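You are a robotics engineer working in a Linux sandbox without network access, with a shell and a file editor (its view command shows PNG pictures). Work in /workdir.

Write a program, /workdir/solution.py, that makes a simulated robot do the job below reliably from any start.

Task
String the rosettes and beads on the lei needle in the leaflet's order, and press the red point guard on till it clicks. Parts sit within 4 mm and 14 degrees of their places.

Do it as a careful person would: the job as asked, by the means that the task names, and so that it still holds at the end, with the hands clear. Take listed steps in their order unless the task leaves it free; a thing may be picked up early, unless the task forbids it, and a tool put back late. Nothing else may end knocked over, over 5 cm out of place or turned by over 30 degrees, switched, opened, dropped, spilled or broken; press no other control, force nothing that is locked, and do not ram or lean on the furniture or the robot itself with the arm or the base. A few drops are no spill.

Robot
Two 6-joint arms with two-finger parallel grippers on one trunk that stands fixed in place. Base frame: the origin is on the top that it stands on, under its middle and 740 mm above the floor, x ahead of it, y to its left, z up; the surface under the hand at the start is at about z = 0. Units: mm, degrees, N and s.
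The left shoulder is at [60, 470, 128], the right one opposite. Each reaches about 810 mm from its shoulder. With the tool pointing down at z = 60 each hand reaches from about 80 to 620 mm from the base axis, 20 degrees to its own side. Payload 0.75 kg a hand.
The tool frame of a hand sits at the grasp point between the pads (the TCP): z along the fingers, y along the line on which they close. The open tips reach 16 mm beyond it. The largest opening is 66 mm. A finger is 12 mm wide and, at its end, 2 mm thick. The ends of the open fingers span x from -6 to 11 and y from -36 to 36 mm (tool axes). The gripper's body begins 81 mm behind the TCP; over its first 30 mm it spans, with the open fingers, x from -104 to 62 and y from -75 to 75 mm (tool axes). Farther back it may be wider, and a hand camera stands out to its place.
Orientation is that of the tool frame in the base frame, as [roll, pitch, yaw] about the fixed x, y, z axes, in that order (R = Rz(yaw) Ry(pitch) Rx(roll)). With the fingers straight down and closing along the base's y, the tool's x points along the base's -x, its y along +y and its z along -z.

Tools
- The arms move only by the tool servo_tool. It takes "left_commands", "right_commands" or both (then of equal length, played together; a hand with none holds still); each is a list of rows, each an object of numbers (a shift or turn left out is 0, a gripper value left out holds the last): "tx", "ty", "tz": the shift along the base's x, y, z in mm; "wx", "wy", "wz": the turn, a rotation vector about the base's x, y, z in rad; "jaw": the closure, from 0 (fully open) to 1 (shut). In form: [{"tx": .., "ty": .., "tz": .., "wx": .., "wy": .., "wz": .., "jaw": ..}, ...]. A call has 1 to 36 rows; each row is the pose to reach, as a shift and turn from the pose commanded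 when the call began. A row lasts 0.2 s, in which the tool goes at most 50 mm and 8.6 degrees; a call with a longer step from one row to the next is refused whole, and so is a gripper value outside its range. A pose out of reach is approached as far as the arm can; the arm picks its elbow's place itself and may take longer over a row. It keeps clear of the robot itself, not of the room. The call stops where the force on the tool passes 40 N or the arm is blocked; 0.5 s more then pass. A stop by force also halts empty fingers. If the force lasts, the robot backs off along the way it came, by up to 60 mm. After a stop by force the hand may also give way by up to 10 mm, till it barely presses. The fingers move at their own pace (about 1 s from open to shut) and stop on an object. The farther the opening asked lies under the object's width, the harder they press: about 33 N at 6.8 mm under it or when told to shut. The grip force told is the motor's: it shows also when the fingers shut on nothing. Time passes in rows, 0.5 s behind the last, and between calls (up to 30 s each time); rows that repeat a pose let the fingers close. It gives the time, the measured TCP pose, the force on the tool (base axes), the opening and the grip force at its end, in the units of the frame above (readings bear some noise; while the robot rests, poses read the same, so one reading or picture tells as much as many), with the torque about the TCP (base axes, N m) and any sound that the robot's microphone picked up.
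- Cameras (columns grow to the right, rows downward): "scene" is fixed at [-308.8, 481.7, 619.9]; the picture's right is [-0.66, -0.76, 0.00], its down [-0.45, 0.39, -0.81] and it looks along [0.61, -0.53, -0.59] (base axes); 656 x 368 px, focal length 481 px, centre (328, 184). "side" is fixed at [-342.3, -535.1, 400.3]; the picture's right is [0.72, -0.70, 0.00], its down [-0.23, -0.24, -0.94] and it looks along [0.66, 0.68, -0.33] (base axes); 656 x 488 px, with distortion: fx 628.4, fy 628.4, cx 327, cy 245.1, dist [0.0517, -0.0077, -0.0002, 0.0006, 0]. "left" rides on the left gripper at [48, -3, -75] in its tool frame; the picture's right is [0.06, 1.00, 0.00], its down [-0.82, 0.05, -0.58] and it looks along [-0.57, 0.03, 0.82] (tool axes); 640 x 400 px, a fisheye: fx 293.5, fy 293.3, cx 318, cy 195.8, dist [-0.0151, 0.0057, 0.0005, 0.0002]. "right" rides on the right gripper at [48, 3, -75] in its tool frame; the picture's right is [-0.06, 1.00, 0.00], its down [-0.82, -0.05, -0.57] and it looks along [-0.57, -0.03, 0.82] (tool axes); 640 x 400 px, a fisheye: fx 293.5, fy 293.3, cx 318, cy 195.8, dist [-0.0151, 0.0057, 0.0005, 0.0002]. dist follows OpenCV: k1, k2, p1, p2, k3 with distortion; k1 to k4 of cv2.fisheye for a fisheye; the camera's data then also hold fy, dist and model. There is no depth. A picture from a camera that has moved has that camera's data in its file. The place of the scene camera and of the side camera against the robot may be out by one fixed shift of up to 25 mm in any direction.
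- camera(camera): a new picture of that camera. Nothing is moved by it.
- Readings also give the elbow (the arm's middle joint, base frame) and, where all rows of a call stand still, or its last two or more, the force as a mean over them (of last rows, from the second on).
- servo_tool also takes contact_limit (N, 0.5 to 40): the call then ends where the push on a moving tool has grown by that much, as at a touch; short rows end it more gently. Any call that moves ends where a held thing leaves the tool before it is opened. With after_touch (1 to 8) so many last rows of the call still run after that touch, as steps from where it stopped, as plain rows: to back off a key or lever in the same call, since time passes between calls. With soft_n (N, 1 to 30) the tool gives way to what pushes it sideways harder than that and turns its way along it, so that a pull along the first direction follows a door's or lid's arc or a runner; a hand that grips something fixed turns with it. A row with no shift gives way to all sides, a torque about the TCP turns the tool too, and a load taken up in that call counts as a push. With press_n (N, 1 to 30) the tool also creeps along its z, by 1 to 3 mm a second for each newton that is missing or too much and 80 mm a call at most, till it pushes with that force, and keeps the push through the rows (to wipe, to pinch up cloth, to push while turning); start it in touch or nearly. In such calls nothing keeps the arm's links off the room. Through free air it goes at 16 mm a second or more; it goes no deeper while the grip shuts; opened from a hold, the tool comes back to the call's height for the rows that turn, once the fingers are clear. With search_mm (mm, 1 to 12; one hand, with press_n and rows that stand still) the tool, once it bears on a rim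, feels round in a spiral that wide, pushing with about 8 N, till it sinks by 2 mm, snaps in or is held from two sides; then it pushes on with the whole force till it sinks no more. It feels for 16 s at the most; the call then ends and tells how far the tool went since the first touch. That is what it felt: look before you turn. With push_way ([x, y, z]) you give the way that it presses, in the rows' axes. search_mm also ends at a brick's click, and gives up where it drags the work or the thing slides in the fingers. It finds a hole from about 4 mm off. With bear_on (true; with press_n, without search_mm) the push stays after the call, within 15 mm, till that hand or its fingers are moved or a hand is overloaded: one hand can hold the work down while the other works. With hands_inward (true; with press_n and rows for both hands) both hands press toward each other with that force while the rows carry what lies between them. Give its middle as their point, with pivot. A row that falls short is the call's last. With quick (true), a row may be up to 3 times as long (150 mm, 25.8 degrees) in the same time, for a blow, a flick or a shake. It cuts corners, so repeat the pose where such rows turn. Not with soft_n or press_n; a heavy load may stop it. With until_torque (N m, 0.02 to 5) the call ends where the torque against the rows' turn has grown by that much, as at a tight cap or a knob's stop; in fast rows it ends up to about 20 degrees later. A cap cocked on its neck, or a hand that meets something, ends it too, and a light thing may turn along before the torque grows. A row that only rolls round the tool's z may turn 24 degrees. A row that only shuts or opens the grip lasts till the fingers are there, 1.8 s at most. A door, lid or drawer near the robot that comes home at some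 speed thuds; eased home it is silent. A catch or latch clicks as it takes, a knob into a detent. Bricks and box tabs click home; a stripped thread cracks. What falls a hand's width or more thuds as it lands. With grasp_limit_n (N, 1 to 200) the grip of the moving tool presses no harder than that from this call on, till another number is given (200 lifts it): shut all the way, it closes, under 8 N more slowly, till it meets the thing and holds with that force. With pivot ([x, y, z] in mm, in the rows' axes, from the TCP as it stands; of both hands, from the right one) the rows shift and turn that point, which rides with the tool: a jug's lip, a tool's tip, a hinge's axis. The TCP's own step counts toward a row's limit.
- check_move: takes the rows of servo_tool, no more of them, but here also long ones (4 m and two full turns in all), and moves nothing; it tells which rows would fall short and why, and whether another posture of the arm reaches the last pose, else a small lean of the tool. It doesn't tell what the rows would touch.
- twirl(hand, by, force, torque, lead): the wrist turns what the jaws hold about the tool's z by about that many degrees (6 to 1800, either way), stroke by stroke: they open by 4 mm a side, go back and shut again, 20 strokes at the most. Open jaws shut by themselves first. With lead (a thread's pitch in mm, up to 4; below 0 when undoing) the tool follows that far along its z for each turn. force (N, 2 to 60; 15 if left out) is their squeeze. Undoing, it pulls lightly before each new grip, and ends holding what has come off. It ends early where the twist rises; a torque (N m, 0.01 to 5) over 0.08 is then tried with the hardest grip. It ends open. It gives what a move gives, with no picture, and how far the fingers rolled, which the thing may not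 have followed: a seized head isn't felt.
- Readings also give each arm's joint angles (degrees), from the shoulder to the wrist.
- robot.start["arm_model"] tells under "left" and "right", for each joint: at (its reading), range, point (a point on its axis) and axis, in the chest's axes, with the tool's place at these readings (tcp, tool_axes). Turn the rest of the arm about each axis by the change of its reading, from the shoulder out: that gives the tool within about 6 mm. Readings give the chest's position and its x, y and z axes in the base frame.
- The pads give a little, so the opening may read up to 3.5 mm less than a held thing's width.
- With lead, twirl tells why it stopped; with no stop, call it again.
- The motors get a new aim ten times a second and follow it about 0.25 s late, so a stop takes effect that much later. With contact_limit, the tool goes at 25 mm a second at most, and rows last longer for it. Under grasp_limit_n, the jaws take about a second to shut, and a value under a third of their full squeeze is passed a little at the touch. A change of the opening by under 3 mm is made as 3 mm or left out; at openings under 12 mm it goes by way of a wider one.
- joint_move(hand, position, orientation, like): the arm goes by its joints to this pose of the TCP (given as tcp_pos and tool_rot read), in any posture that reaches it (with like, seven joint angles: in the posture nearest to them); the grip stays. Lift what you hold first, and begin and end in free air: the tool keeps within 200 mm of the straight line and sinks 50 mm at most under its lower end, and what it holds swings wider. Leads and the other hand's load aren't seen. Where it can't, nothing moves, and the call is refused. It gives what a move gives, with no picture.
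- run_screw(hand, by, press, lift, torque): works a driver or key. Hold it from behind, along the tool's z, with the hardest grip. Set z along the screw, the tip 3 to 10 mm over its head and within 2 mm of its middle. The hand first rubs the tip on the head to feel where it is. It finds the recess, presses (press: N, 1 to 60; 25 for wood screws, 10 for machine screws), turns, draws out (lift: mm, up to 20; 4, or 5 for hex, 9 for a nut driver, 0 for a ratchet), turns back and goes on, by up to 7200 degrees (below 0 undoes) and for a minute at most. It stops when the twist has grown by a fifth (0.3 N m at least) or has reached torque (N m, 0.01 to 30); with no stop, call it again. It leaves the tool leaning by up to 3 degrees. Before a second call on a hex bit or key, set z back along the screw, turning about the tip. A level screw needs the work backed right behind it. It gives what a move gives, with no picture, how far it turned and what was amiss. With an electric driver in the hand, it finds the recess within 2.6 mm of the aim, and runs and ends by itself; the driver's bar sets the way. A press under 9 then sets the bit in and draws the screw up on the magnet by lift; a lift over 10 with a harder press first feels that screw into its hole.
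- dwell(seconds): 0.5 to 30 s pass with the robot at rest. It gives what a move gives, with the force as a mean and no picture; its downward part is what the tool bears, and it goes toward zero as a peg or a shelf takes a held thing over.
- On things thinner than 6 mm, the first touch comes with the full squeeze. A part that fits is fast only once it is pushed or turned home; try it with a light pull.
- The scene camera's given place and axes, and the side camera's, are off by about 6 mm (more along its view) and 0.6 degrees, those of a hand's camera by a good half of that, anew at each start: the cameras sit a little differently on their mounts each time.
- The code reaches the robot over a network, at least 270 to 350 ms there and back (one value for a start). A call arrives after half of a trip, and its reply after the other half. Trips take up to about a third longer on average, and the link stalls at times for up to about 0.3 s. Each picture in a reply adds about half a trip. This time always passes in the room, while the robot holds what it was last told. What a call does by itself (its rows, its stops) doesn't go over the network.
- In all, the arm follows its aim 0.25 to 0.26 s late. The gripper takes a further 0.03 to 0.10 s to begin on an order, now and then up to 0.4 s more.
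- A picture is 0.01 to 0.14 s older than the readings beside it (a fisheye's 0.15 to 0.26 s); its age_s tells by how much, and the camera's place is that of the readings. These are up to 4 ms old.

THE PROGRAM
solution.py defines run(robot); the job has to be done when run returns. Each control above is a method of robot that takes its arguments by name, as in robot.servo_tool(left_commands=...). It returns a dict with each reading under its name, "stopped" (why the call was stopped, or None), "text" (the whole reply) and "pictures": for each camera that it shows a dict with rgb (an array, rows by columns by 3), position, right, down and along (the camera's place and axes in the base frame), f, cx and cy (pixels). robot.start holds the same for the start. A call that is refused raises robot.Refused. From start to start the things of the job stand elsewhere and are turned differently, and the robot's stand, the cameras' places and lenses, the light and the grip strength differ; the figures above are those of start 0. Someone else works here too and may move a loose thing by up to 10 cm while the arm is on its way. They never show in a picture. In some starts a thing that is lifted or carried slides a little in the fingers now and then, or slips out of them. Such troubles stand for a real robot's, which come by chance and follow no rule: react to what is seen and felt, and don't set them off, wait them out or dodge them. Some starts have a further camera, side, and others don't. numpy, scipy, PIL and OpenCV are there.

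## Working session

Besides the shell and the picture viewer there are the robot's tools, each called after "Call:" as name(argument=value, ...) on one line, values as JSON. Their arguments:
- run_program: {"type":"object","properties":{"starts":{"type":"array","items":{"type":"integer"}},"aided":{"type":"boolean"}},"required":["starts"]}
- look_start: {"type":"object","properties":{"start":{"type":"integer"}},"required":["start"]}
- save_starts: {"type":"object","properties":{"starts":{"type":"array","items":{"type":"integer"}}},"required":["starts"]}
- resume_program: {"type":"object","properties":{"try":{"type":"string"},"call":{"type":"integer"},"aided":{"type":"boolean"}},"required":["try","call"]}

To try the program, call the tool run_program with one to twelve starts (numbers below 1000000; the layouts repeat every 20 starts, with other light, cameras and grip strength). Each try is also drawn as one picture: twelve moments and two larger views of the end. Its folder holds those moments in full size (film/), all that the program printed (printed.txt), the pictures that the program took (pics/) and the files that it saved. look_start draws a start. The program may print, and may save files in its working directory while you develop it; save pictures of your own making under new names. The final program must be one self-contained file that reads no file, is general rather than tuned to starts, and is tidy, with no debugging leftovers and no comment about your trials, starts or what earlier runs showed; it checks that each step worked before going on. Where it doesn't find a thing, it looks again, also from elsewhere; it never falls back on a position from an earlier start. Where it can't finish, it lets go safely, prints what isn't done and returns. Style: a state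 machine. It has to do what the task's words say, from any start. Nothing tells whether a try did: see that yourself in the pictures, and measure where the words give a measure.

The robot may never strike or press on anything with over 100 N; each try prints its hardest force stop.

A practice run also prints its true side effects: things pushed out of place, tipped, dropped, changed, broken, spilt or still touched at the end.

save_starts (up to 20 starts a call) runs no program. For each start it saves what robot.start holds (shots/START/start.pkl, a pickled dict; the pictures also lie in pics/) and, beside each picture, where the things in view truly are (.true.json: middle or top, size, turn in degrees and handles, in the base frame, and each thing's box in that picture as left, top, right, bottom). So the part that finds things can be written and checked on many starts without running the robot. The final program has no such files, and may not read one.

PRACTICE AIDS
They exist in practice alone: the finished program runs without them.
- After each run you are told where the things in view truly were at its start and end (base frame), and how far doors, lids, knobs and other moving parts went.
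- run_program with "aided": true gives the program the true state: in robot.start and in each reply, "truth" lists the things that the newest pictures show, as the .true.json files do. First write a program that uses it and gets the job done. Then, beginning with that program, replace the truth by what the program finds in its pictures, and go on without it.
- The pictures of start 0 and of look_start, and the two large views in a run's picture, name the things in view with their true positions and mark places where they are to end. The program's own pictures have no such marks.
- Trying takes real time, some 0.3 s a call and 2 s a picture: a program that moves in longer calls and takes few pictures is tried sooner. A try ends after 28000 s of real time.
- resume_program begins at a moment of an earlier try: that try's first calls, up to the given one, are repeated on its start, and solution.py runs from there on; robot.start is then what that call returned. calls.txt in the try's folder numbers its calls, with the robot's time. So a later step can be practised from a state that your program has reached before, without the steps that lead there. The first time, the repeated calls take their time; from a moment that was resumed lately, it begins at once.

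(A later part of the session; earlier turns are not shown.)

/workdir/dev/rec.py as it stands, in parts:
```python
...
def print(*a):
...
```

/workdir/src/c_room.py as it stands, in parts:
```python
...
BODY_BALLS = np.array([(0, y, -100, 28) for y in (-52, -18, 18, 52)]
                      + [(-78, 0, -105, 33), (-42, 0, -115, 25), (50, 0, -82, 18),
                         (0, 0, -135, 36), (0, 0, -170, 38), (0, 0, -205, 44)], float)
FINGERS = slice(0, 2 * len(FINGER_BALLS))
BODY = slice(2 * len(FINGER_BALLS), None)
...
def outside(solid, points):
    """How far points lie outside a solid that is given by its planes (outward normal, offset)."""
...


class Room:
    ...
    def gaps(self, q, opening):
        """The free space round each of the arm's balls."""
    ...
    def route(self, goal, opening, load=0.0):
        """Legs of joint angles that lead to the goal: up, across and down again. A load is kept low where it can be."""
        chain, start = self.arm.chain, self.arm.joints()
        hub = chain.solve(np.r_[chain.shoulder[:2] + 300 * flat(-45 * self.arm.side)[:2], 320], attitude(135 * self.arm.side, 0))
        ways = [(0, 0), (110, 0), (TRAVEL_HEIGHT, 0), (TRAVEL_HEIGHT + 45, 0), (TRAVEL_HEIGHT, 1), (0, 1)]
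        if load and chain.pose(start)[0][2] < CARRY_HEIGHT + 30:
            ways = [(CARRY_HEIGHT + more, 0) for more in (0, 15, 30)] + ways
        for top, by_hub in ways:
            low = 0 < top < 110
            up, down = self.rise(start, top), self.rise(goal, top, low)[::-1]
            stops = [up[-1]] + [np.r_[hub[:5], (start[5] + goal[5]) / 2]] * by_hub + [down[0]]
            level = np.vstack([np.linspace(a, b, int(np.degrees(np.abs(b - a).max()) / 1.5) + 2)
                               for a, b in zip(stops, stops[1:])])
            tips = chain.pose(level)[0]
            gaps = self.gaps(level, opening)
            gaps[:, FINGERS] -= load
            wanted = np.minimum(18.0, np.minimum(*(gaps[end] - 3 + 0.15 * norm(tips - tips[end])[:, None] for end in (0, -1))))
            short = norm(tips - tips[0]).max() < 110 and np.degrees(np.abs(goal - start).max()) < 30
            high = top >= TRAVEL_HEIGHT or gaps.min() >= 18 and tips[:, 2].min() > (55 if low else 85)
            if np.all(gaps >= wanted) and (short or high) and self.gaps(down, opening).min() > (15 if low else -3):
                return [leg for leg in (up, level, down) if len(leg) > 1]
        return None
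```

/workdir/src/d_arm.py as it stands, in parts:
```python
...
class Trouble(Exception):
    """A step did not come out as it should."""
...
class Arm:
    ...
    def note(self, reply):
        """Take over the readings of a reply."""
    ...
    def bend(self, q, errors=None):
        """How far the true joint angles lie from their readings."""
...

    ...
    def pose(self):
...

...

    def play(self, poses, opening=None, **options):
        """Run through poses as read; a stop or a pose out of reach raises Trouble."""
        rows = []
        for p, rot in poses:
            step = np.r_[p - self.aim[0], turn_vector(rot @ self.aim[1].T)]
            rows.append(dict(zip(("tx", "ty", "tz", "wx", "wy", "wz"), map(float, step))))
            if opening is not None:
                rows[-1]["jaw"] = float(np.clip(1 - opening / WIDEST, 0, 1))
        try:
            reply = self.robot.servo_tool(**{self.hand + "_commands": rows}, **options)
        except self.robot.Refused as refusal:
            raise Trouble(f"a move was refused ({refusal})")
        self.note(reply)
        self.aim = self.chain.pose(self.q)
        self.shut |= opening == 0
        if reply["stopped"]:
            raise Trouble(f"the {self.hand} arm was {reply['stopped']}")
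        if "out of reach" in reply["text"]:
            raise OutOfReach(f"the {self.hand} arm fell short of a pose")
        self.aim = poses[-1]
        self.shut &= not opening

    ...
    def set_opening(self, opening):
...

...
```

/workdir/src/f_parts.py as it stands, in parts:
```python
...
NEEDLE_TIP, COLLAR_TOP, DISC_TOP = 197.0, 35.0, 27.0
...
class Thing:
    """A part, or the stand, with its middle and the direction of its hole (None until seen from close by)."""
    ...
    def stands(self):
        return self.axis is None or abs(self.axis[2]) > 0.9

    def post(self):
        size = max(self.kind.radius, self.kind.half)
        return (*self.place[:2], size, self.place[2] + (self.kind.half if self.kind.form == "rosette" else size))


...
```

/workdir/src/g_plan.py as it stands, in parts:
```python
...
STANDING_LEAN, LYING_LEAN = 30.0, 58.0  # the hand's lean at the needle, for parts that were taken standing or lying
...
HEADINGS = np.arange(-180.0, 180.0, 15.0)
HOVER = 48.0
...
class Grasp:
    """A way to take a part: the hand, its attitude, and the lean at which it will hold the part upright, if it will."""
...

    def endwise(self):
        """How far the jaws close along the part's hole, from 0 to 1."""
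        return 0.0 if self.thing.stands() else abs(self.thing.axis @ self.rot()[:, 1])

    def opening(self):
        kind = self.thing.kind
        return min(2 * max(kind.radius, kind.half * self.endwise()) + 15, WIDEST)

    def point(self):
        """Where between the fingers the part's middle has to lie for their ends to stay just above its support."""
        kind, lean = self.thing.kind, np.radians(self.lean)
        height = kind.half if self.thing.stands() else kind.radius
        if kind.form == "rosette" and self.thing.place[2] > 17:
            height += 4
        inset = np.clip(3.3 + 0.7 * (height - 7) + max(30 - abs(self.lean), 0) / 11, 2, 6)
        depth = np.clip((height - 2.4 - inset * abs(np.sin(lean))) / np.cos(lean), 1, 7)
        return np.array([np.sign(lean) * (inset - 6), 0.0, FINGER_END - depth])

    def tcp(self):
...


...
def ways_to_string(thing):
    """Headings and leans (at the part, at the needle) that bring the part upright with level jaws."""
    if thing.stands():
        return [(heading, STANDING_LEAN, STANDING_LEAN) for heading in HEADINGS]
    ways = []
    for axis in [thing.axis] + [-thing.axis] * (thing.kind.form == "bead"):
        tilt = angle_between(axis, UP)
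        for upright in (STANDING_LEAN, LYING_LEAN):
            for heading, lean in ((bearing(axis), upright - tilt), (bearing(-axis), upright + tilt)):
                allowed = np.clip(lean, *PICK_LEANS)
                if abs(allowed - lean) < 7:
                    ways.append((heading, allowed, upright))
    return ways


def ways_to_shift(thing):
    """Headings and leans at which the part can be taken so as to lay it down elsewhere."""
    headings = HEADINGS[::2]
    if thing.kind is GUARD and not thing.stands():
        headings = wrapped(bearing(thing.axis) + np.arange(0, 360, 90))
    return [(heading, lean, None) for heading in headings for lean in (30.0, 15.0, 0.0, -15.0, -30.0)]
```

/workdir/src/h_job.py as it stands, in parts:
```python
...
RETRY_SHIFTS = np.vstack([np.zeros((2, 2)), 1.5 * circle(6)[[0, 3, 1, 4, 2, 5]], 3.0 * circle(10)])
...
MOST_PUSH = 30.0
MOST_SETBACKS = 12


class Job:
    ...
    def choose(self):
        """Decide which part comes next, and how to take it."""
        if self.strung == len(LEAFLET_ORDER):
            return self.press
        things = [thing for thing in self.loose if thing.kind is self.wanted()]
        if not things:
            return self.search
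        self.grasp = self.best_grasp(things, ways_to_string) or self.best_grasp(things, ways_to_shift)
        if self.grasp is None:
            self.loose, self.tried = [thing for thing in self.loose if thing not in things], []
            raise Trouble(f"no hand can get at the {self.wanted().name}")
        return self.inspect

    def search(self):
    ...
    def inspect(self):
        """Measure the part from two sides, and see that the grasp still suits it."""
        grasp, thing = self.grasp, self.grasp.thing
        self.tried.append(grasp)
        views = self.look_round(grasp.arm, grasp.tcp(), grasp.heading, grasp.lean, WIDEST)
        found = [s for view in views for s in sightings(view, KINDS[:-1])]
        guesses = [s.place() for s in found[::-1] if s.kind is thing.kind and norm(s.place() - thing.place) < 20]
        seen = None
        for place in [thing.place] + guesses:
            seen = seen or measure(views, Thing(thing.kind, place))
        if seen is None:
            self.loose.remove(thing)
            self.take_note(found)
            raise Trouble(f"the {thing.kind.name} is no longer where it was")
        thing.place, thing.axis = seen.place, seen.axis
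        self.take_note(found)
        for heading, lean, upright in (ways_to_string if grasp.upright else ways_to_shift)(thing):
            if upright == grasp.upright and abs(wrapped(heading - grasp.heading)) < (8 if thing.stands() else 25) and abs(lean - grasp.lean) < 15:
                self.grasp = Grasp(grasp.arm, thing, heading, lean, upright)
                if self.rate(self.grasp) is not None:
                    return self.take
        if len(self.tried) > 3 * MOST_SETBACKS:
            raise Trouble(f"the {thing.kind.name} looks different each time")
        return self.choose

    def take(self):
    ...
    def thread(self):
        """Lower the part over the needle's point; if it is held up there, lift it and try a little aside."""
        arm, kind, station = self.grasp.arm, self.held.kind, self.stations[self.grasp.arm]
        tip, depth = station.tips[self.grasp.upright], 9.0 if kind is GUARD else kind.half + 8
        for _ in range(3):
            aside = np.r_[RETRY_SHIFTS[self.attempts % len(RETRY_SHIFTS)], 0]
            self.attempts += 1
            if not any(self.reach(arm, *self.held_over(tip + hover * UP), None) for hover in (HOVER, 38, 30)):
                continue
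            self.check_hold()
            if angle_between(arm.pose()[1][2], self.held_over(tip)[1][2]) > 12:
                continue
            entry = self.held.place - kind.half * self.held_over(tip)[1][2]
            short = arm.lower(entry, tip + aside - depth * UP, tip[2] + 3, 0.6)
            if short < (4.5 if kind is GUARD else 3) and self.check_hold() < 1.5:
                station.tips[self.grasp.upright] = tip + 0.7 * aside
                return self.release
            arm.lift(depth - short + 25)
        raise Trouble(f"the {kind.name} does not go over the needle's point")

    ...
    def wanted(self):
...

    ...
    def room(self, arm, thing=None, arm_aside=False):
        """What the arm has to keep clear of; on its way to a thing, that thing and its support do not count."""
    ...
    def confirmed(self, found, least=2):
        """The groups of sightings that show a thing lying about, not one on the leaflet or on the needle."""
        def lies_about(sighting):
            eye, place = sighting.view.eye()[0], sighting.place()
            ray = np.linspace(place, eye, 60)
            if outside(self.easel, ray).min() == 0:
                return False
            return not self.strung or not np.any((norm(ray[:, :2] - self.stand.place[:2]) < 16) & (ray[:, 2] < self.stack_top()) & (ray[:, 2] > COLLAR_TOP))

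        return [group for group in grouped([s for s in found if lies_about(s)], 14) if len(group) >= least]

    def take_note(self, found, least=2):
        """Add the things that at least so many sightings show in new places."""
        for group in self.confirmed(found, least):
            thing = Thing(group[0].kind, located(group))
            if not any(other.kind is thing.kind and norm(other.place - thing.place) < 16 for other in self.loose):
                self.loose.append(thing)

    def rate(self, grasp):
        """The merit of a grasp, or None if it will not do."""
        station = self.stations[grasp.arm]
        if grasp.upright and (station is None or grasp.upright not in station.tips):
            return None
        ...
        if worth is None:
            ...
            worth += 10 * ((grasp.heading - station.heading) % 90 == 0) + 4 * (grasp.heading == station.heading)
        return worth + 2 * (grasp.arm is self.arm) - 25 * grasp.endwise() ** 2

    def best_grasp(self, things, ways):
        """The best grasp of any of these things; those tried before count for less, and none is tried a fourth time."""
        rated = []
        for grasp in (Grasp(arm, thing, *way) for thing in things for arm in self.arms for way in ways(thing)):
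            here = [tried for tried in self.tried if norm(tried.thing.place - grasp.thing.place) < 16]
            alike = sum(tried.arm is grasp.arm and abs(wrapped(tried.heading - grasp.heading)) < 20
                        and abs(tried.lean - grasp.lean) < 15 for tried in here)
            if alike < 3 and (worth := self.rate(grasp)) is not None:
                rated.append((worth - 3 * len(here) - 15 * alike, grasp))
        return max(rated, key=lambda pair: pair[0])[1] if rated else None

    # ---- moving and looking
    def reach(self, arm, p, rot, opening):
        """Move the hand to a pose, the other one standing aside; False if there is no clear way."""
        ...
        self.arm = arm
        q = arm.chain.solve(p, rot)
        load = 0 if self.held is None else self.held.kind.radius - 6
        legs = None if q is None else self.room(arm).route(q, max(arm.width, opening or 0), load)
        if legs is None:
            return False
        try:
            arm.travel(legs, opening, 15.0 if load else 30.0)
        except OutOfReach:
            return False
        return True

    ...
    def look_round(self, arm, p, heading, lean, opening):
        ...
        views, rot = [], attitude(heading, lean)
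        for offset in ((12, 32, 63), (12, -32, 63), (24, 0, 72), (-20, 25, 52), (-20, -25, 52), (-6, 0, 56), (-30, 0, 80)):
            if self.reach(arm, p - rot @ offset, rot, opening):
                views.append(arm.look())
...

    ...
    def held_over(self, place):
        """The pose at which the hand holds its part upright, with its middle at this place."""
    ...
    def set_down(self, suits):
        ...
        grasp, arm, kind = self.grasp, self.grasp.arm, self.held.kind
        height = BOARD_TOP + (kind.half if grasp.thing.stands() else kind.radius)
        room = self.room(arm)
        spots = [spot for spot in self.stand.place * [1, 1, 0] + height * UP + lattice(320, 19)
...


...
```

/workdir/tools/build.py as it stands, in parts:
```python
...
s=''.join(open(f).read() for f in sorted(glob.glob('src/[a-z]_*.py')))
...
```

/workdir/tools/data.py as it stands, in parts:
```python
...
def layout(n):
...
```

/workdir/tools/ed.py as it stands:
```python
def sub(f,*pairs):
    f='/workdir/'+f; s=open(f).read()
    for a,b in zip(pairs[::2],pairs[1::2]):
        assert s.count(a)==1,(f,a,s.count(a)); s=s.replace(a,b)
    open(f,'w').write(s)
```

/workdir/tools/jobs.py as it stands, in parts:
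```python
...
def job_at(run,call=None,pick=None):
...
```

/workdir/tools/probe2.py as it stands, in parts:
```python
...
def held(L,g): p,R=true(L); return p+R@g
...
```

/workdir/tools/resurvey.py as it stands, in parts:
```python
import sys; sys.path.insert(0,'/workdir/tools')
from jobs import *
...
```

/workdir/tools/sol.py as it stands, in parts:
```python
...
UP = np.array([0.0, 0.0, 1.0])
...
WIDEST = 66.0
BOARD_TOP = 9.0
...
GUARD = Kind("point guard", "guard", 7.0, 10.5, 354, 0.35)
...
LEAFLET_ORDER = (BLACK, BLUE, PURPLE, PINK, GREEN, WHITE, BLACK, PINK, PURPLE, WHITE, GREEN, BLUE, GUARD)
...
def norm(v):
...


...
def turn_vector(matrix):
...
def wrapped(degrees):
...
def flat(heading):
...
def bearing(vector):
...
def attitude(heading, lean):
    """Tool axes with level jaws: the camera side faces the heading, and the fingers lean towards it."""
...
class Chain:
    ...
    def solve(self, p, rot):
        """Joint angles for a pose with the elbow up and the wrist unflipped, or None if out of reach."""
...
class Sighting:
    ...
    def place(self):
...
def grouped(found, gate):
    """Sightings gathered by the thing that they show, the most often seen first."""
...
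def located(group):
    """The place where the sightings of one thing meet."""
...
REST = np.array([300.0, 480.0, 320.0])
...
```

```bash
cd /workdir && for s in 24 35 47 38 31; do grep -h -B3 "call.*left the tool" runs/030_start$s/out.txt | grep "call [0-9]* heard\|thread\|width\|lower" | sed "s/.*heard.*measured one/  SLIP $s/; s/  */ /g" | cut -c1-110; done; echo; grep -h -A3 "^\[[0-9]*\] thread" runs/030_start*/out.txt | grep "lower" | awk '{s=$5; if (s+0>3) m++; else k++} END {print "thread first-lower ok",k,"miss",m}'; grep -h "squeeze 1[0-9]" runs/030_start*/out.txt | awk '{print int($2)}' | sort -n | uniq -c | tr '\n' ' '
```

```text
 lower calls 82-93 short 0.0 start [-1. -8. 36.] lag 2>7 entry 0.74 after 0.74 end [ 0.1 0.3 -0.1] Fz 1.1 rot 
 width 25.7 squeeze 22.5 held [-0.01 -0. 9.5 ] wanted [ 0. 0. 10.53]
 SLIP 24 w 0.0 F [-0.6 2.5 -0.9] at [ 122.12 -123.74 74.76]
 lower calls 432-442 short 0.0 start [ 0. -3. 35.] lag 1>4 entry 0.52 after 1.10 end [ 0.4 -1. -0.1] Fz 1.5 ro
 width 25.4 squeeze 22.1 held [-0.03 -0. 9.99] wanted [ 0. 0. 10.53]
 SLIP 24 w 6.7 F [-0.6 -0.5 -1.2] at [ 219.19 -178.48 238.67]
 lower calls 621-632 short 0.0 start [-5. 4. 37.] lag 3>8 entry 0.88 after 0.88 end [ 0.6 0.2 -0.7] Fz 0.5 rot
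 width 46.6 squeeze 15.2 held [-0.69 -0. 11.6 ] wanted [-2. 0. 12.84]
 SLIP 35 w 8.2 F [-0.2 0.8 -0.1] at [270.53 269.94 91.01]
 lower calls 664-674 short 0.1 start [ 2. -1. 37.] lag 3>4 entry 0.70 after 0.70 end [-0.1 0.4 0.1] Fz 0.8 rot
 width 32.6 squeeze 12.5 held [-0.21 -0. 9.26] wanted [-0. 0. 10.]
 SLIP 35 w 0.0 F [-0.2 -0.1 -1. ] at [276.2 260.94 84.89]
 lower calls 178-192 short 0.3 start [-1. 8. 36.] lag 2>8 entry 0.42 after 0.47 end [-0.2 -0.4 0.3] Fz 0.7 rot
 width 16.8 squeeze 22.1 held [-3.07 -0. 13.2 ] wanted [-2.7 0. 13.59]
 SLIP 47 w 0.0 F [-0.9 0.9 0.3] at [169.7 91.78 75. ]
 lower calls 262-273 short 0.0 start [-3. 1. 34.] lag 0>4 entry 0.71 after 0.71 end [ 0.2 -0.4 -0.9] Fz 1.1 ro
 width 46.4 squeeze 17.4 held [-0.94 0. 11.34] wanted [-2. 0. 12.84]
 SLIP 47 w 0.0 F [-0.5 0.7 -1.5] at [292.13 144.77 81.5 ]
 lower calls 362-372 short 0.2 start [-4. 4. 36.] lag 2>7 entry 1.33 after 1.33 end [ 1.1 -0.1 0.2] Fz 0.6 rot
 width 33.2 squeeze 13.1 held [-2.03 0. 12.44] wanted [-2. 0. 12.84]
 SLIP 38 w 0.8 F [-0.3 0.9 -1.8] at [261.78 292.82 105.72]
 lower calls 800-809 short 0.4 start [-0. -3. 35.] lag 1>3 entry 0.61 after 1.03 end [-1. -0.3 0.4] Fz 0.9 rot
 width 13.3 squeeze 18.4 held [ 1.65 -0. 13.28] wanted [ 2.67 0. 13.6 ]
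 SLIP 31 w 0.0 F [0.9 1.7 1. ] at [304.54 -78.44 276.64]

thread first-lower ok 98 miss 3
      9 13       1 23       1 24       1 25       3 31       9 32       5 33      35 46 
```

```bash
cd /workdir && cat > /tmp/ed3.py <<'E'
import sys; sys.path.insert(0,'/workdir/tools')
from ed import sub
sub('src/c_room.py','(-78, 0, -105, 33)','(-78, 0, -105, 43)',
'''            if np.all(gaps >= wanted) and (short or high) and self.gaps(down, opening).min() > (15 if low else -3):
''','''            last = self.gaps(down, opening)
            clear = last.min() > 15 if low else last[:, FINGERS].min() > -3 and last[:, BODY].min() > 3
            if np.all(gaps >= wanted) and (short or high) and clear:
''')
sub('src/d_arm.py',
'''    def play(self, poses, opening=None, **options):
        """Run through poses as read; a stop or a pose out of reach raises Trouble."""
        rows = []
        for p, rot in poses:
            step = np.r_[p - self.aim[0], turn_vector(rot @ self.aim[1].T)]
            rows.append(dict(zip(("tx", "ty", "tz", "wx", "wy", "wz"), map(float, step))))
            if opening is not None:
                rows[-1]["jaw"] = float(np.clip(1 - opening / WIDEST, 0, 1))
        try:
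            reply = self.robot.servo_tool(**{self.hand + "_commands": rows}, **options)
        except self.robot.Refused as refusal:
            raise Trouble(f"a move was refused ({refusal})")
        self.note(reply)
''','''    def order(self, control, poses, opening=None, **options):
        """Hand poses as read to one of the robot's controls, and give its reply."""
        rows = []
        for p, rot in poses:
            step = np.r_[p - self.aim[0], turn_vector(rot @ self.aim[1].T)]
            rows.append(dict(zip(("tx", "ty", "tz", "wx", "wy", "wz"), map(float, step))))
            if opening is not None:
                rows[-1]["jaw"] = float(np.clip(1 - opening / WIDEST, 0, 1))
        try:
            return control(**{self.hand + "_commands": rows}, **options)
        except self.robot.Refused as refusal:
            raise Trouble(f"a move was refused ({refusal})")

    def may_come_down(self, p, rot):
        """Whether the robot's own guard lets the hand come down onto a pose near by, and a little beyond."""
        q = self.chain.solve(p, rot)
        p, rot = self.chain.pose(q - self.bend(q))
        return "fall short:" not in self.order(self.robot.check_move, [(p + z * UP, rot) for z in (35, 15, -6)])["text"]

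    def play(self, poses, opening=None, **options):
        """Run through poses as read; a stop or a pose out of reach raises Trouble."""
        reply = self.order(self.robot.servo_tool, poses, opening, **options)
        self.note(reply)
''')
sub('src/f_parts.py',
'''        return self.axis is None or abs(self.axis[2]) > 0.9

''','''        return self.axis is None or abs(self.axis[2]) > (0.98 if self.kind.form == "rosette" else 0.9)

    def height(self):
        """How high its middle lies above what it rests on."""
        if self.stands():
            return self.kind.half
        return self.kind.radius * norm(self.axis[:2]) + self.kind.half if self.kind.form == "rosette" else self.kind.radius

''',
'''        return (*self.place[:2], size, self.place[2] + (self.kind.half if self.kind.form == "rosette" else size))
''','''        return (*self.place[:2], size, self.place[2] + (self.height() if self.kind.form == "rosette" else size))
''')
sub('src/g_plan.py',
'''self.endwise()) + 15, WIDEST)''','''self.endwise()) + 13, WIDEST)''',
'''        kind, lean = self.thing.kind, np.radians(self.lean)
        height = kind.half if self.thing.stands() else kind.radius
        if kind.form == "rosette" and self.thing.place[2] > 17:
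''','''        height, lean = self.thing.height(), np.radians(self.lean)
        if self.thing.kind.form == "rosette" and self.thing.place[2] > 17:
''',
'''        return [(heading, STANDING_LEAN, STANDING_LEAN) for heading in HEADINGS]
''','''        return [(heading + aside, STANDING_LEAN + more, STANDING_LEAN) for heading in HEADINGS for aside in (0, 7.5) for more in (0, 6)]
''',
'''    headings = HEADINGS[::2]
    if thing.kind is GUARD and not thing.stands():
        headings = wrapped(bearing(thing.axis) + np.arange(0, 360, 90))
    return [(heading, lean, None) for heading in headings for lean in (30.0, 15.0, 0.0, -15.0, -30.0)]
''','''    headings = HEADINGS
    if thing.kind is GUARD and not thing.stands():
        headings = wrapped(bearing(thing.axis) + np.arange(0, 360, 90))
    return [(heading, lean, None) for heading in headings for lean in (36.0, 30.0, 15.0, 0.0, -15.0, -30.0)]
''')
sub('src/h_job.py',
'''        self.grasp = self.best_grasp(things, ways_to_string) or self.best_grasp(things, ways_to_shift)
        if self.grasp is None:
            self.loose, self.tried = [thing for thing in self.loose if thing not in things], []
            raise Trouble(f"no hand can get at the {self.wanted().name}")
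        return self.inspect
''','''        if len(self.tried) > MOST_GRASPS:
            self.tried = []
            raise Trouble(f"no grasp of the {self.wanted().name} has led anywhere")
        self.grasp = self.best_grasp(things, ways_to_string) or self.best_grasp(things, ways_to_shift)
        if self.grasp is None:
            self.loose, self.tried = [thing for thing in self.loose if thing not in things], []
            raise Trouble(f"no hand can get at the {self.wanted().name}")
        return self.inspect
''',
'''MOST_SETBACKS = 12
''','''MOST_SETBACKS, MOST_GRASPS = 12, 15
''',
'''        """Measure the part from two sides, and see that the grasp still suits it."""
''','''        """Measure the part from two sides, and suit the grasp to it."""
''',
'''        for heading, lean, upright in (ways_to_string if grasp.upright else ways_to_shift)(thing):
            if upright == grasp.upright and abs(wrapped(heading - grasp.heading)) < (8 if thing.stands() else 25) and abs(lean - grasp.lean) < 15:
                self.grasp = Grasp(grasp.arm, thing, heading, lean, upright)
                if self.rate(self.grasp) is not None:
                    return self.take
        if len(self.tried) > 3 * MOST_SETBACKS:
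            raise Trouble(f"the {thing.kind.name} looks different each time")
        return self.choose
''','''        options = [Grasp(grasp.arm, thing, *way) for way in (ways_to_string if grasp.upright else ways_to_shift)(thing)]
        for option in self.ranked([option for option in options if option.near(grasp, 25)], self.tried[:-1]):
            if grasp.arm.may_come_down(option.tcp(), option.rot()):
                self.grasp = self.tried[-1] = option
                return self.take
        return self.choose
''',
'''            if not any(self.reach(arm, *self.held_over(tip + hover * UP), None) for hover in (HOVER, 38, 30)):
                continue
''','''            if not any(self.reach(arm, *self.held_over(tip + hover * UP), None) for hover in (HOVER, 38, 30)):
                self.attempts = len(RETRY_SHIFTS)
                raise Trouble(f"the {kind.name} cannot be held upright over the needle")
''',
'''        return [group for group in grouped([s for s in found if lies_about(s)], 14) if len(group) >= least]
''','''        groups = grouped([s for s in found if lies_about(s)], 14)
        return [group for group in groups if len(group) >= least and outside(self.easel, located(group)) > 0]
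''',
'''        """Add the things that at least so many sightings show in new places."""
        for group in self.confirmed(found, least):
''','''        """Add the parts, of the kinds still needed, that at least so many sightings show in new places."""
        for group in self.confirmed([s for s in found if s.kind in LEAFLET_ORDER[self.strung:]], least):
''',
'''        return worth + 2 * (grasp.arm is self.arm) - 25 * grasp.endwise() ** 2

    def best_grasp(self, things, ways):
        """The best grasp of any of these things; those tried before count for less, and none is tried a fourth time."""
        rated = []
        for grasp in (Grasp(arm, thing, *way) for thing in things for arm in self.arms for way in ways(thing)):
            here = [tried for tried in self.tried if norm(tried.thing.place - grasp.thing.place) < 16]
            alike = sum(tried.arm is grasp.arm and abs(wrapped(tried.heading - grasp.heading)) < 20
                        and abs(tried.lean - grasp.lean) < 15 for tried in here)
            if alike < 3 and (worth := self.rate(grasp)) is not None:
                rated.append((worth - 3 * len(here) - 15 * alike, grasp))
        return max(rated, key=lambda pair: pair[0])[1] if rated else None
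''','''        return worth + 2 * (grasp.arm is self.arm) - 25 * grasp.endwise() ** 2 - max(grasp.lean - STANDING_LEAN, 0)

    def ranked(self, grasps, tried):
        """The grasps that will do, the best first; those tried before count for less, and none is tried a fifth time."""
        rated = []
        for grasp in grasps:
            here = [other for other in tried if norm(other.thing.place - grasp.thing.place) < 16]
            alike, same = (sum(grasp.near(other, degrees) for other in here) for degrees in (20, 4))
            if alike < 4 and (worth := self.rate(grasp)) is not None:
                rated.append((worth - 3 * len(here) - 12 * alike - 8 * same, grasp))
        return [grasp for _, grasp in sorted(rated, key=lambda pair: -pair[0])]

    def best_grasp(self, things, ways):
        """The best grasp of any of these things, or None."""
        grasps = [Grasp(arm, thing, *way) for thing in things for arm in self.arms for way in ways(thing)]
        return next(iter(self.ranked(grasps, self.tried)), None)
''',
'''        q = arm.chain.solve(p, rot)
        load = 0 if self.held is None else self.held.kind.radius - 6
        legs = None if q is None else self.room(arm).route(q, max(arm.width, opening or 0), load)
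        if legs is None:
            return False
        try:
''','''        q = arm.chain.solve(p, rot)
        load = 0 if self.held is None else self.held.kind.radius - 6
        legs = None if q is None else self.room(arm).route(q, arm.width if opening is None else opening, load)
        if legs is None:
            return False
        try:
            if opening is not None and opening < arm.width - 10 and arm.pose()[0][2] < NEEDLE_TIP:
                arm.set_opening(opening)
''',
'''        for offset in ((12, 32, 63), (12, -32, 63), (24, 0, 72), (-20, 25, 52), (-20, -25, 52), (-6, 0, 56), (-30, 0, 80)):
''','''        above = [(0, aside, 0) - height * rot[2] for aside, height in ((20, 45), (-20, 45), (0, 40), (0, 70))]
        for offset in [(12, 32, 63), (12, -32, 63), (24, 0, 72), (-20, 25, 52), (-20, -25, 52), (-6, 0, 56)] + above:
''',
'''        height = BOARD_TOP + (kind.half if grasp.thing.stands() else kind.radius)
''','''        height = BOARD_TOP + Thing(kind, None, grasp.rot() @ self.held.axis).height()
''')
sub('src/g_plan.py',
'''    def endwise(self):
''','''    def near(self, other, degrees):
        """Whether the other grasp is made by the same hand in an attitude within so many degrees."""
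        return other.arm is self.arm and max(abs(wrapped(other.heading - self.heading)), abs(other.lean - self.lean)) < degrees

    def endwise(self):
''')
E
python3 /tmp/ed3.py && python3 tools/build.py && python3 - <<'E'
import pickle
O=pickle.load(open('/workdir/runs/031_start24/chk.pkl','rb'))
print(repr([o[4] for o in O if 'would fall short:' not in o[4]][0][-300:]))
E
```

```text
'every row is in reach'
```

```bash
cd /workdir && cat > tools/replan.py <<'E'
import sys,time; sys.path.insert(0,'/workdir/tools')
from jobs import *
for run in sys.argv[1:]:
    job=job_at(run,pick=lambda s:s[1]=='choose'); out=[]; T=layout(int(run.split('start')[1])); t0=time.time()
    for a in job.arms: a.q=a.chain.solve(REST*[1,a.side,1],attitude(180,0))
    for t in job.loose:
        c=min((x for x in T if t.kind.name in x['name']),key=lambda x:norm(t.place-x['centre'])); t.place[2]=c['centre'][2]
        t.axis=UP if abs(c['tilt']-90)>45 else flat(c['yaw']-90)
    for k,kind in enumerate(LEAFLET_ORDER):
        job.strung=k; things=[t for t in job.loose if t.kind is kind]
        g=job.best_grasp(things,ways_to_string) or job.best_grasp(things,ways_to_shift)
        if g is None: out.append('NONE:%s%s'%(kind.name,[t.place.round() for t in things])); continue
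        w=job.rate(g); job.arm=g.arm; job.loose.remove(g.thing)
        if w<25 or not g.upright or g.lean not in (30,-32): out.append('%s %s h%.0f l%.0f u%s w%.0f'%(kind.name[:7],g.arm.hand[0],g.heading,g.lean,g.upright and int(g.upright),w))
    print(run[-2:],'%.0fs'%(time.time()-t0),' | '.join(out),flush=True)
E
python3 tools/replan.py 025_start2{1,2,3,5,6,9} 025_start3{0,3,4} > /tmp/o1.txt & python3 tools/replan.py 030_start{24,35,47,28,32,38,31,36} 024_start0 > /tmp/o2.txt; wait; cat /tmp/o1.txt /tmp/o2.txt
```

```text
21 19s point g r h-5 l-32 u58 w19
22 24s point g r h167 l-15 uNone w36
23 23s green b l h-30 l30 u30 w12
25 21s 
26 22s 
29 24s NONE:point guard[array([ 382., -106.,    7.])]
30 22s point g r h166 l-15 uNone w19
33 13s purple  r h15 l30 u30 w19 | white r l h-180 l-15 uNone w50 | blue ro r h52 l36 u30 w16 | point g l h-97 l30 uNone w34
34 24s point g r h-108 l15 uNone w47
24 18s NONE:green bead[]
35 21s purple  r h0 l30 u30 w20
47 24s green b r h-180 l30 uNone w1 | point g r h-130 l0 uNone w50
28 23s purple  r h-179 l-32 u58 w23
32 26s black b l h0 l-15 uNone w27 | purple  r h165 l30 u30 w23
38 22s point g l h59 l-32 u58 w17
31 22s 
36 21s point g l h176 l-30 uNone w20
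t0 20s purple  l h-22 l30 u30 w5
```

```bash
cd /workdir && ls && ls src tools dev && wc -l src/*.py && ls runs | tail -20
```

```text
dev
pics
runs
shots
solution.py
src
start0
tools
view
dev:
exp1.py
exp2.py
exp3.py
exp4.py
exp5.py
exp6.py
gather.py
part.py
rec.py
res.py
resume.txt
survey.py

src:
__pycache__
a_geom.py
b_view.py
c_room.py
d_arm.py
e_survey.py
f_parts.py
g_plan.py
h_job.py

tools:
__pycache__
build.py
calfit.py
calfit2.py
calib.py
crops.py
data.py
dev_arm.py
ed.py
jobs.py
lib.py
log.sh
mont.py
probe2.py
probe_base.py
remeasure.py
replan.py
resurvey.py
sol.py
summ.py
truepose.py
  183 src/a_geom.py
  155 src/b_view.py
   91 src/c_room.py
  193 src/d_arm.py
  148 src/e_survey.py
  223 src/f_parts.py
   94 src/g_plan.py
  497 src/h_job.py
 1584 total
025_start26
025_start27
025_start29
025_start30
025_start33
025_start34
025_start35
026_start21
027_start21
028_start21
029_start21
030_start24
030_start28
030_start31
030_start32
030_start35
030_start36
030_start38
030_start47
031_start24
```

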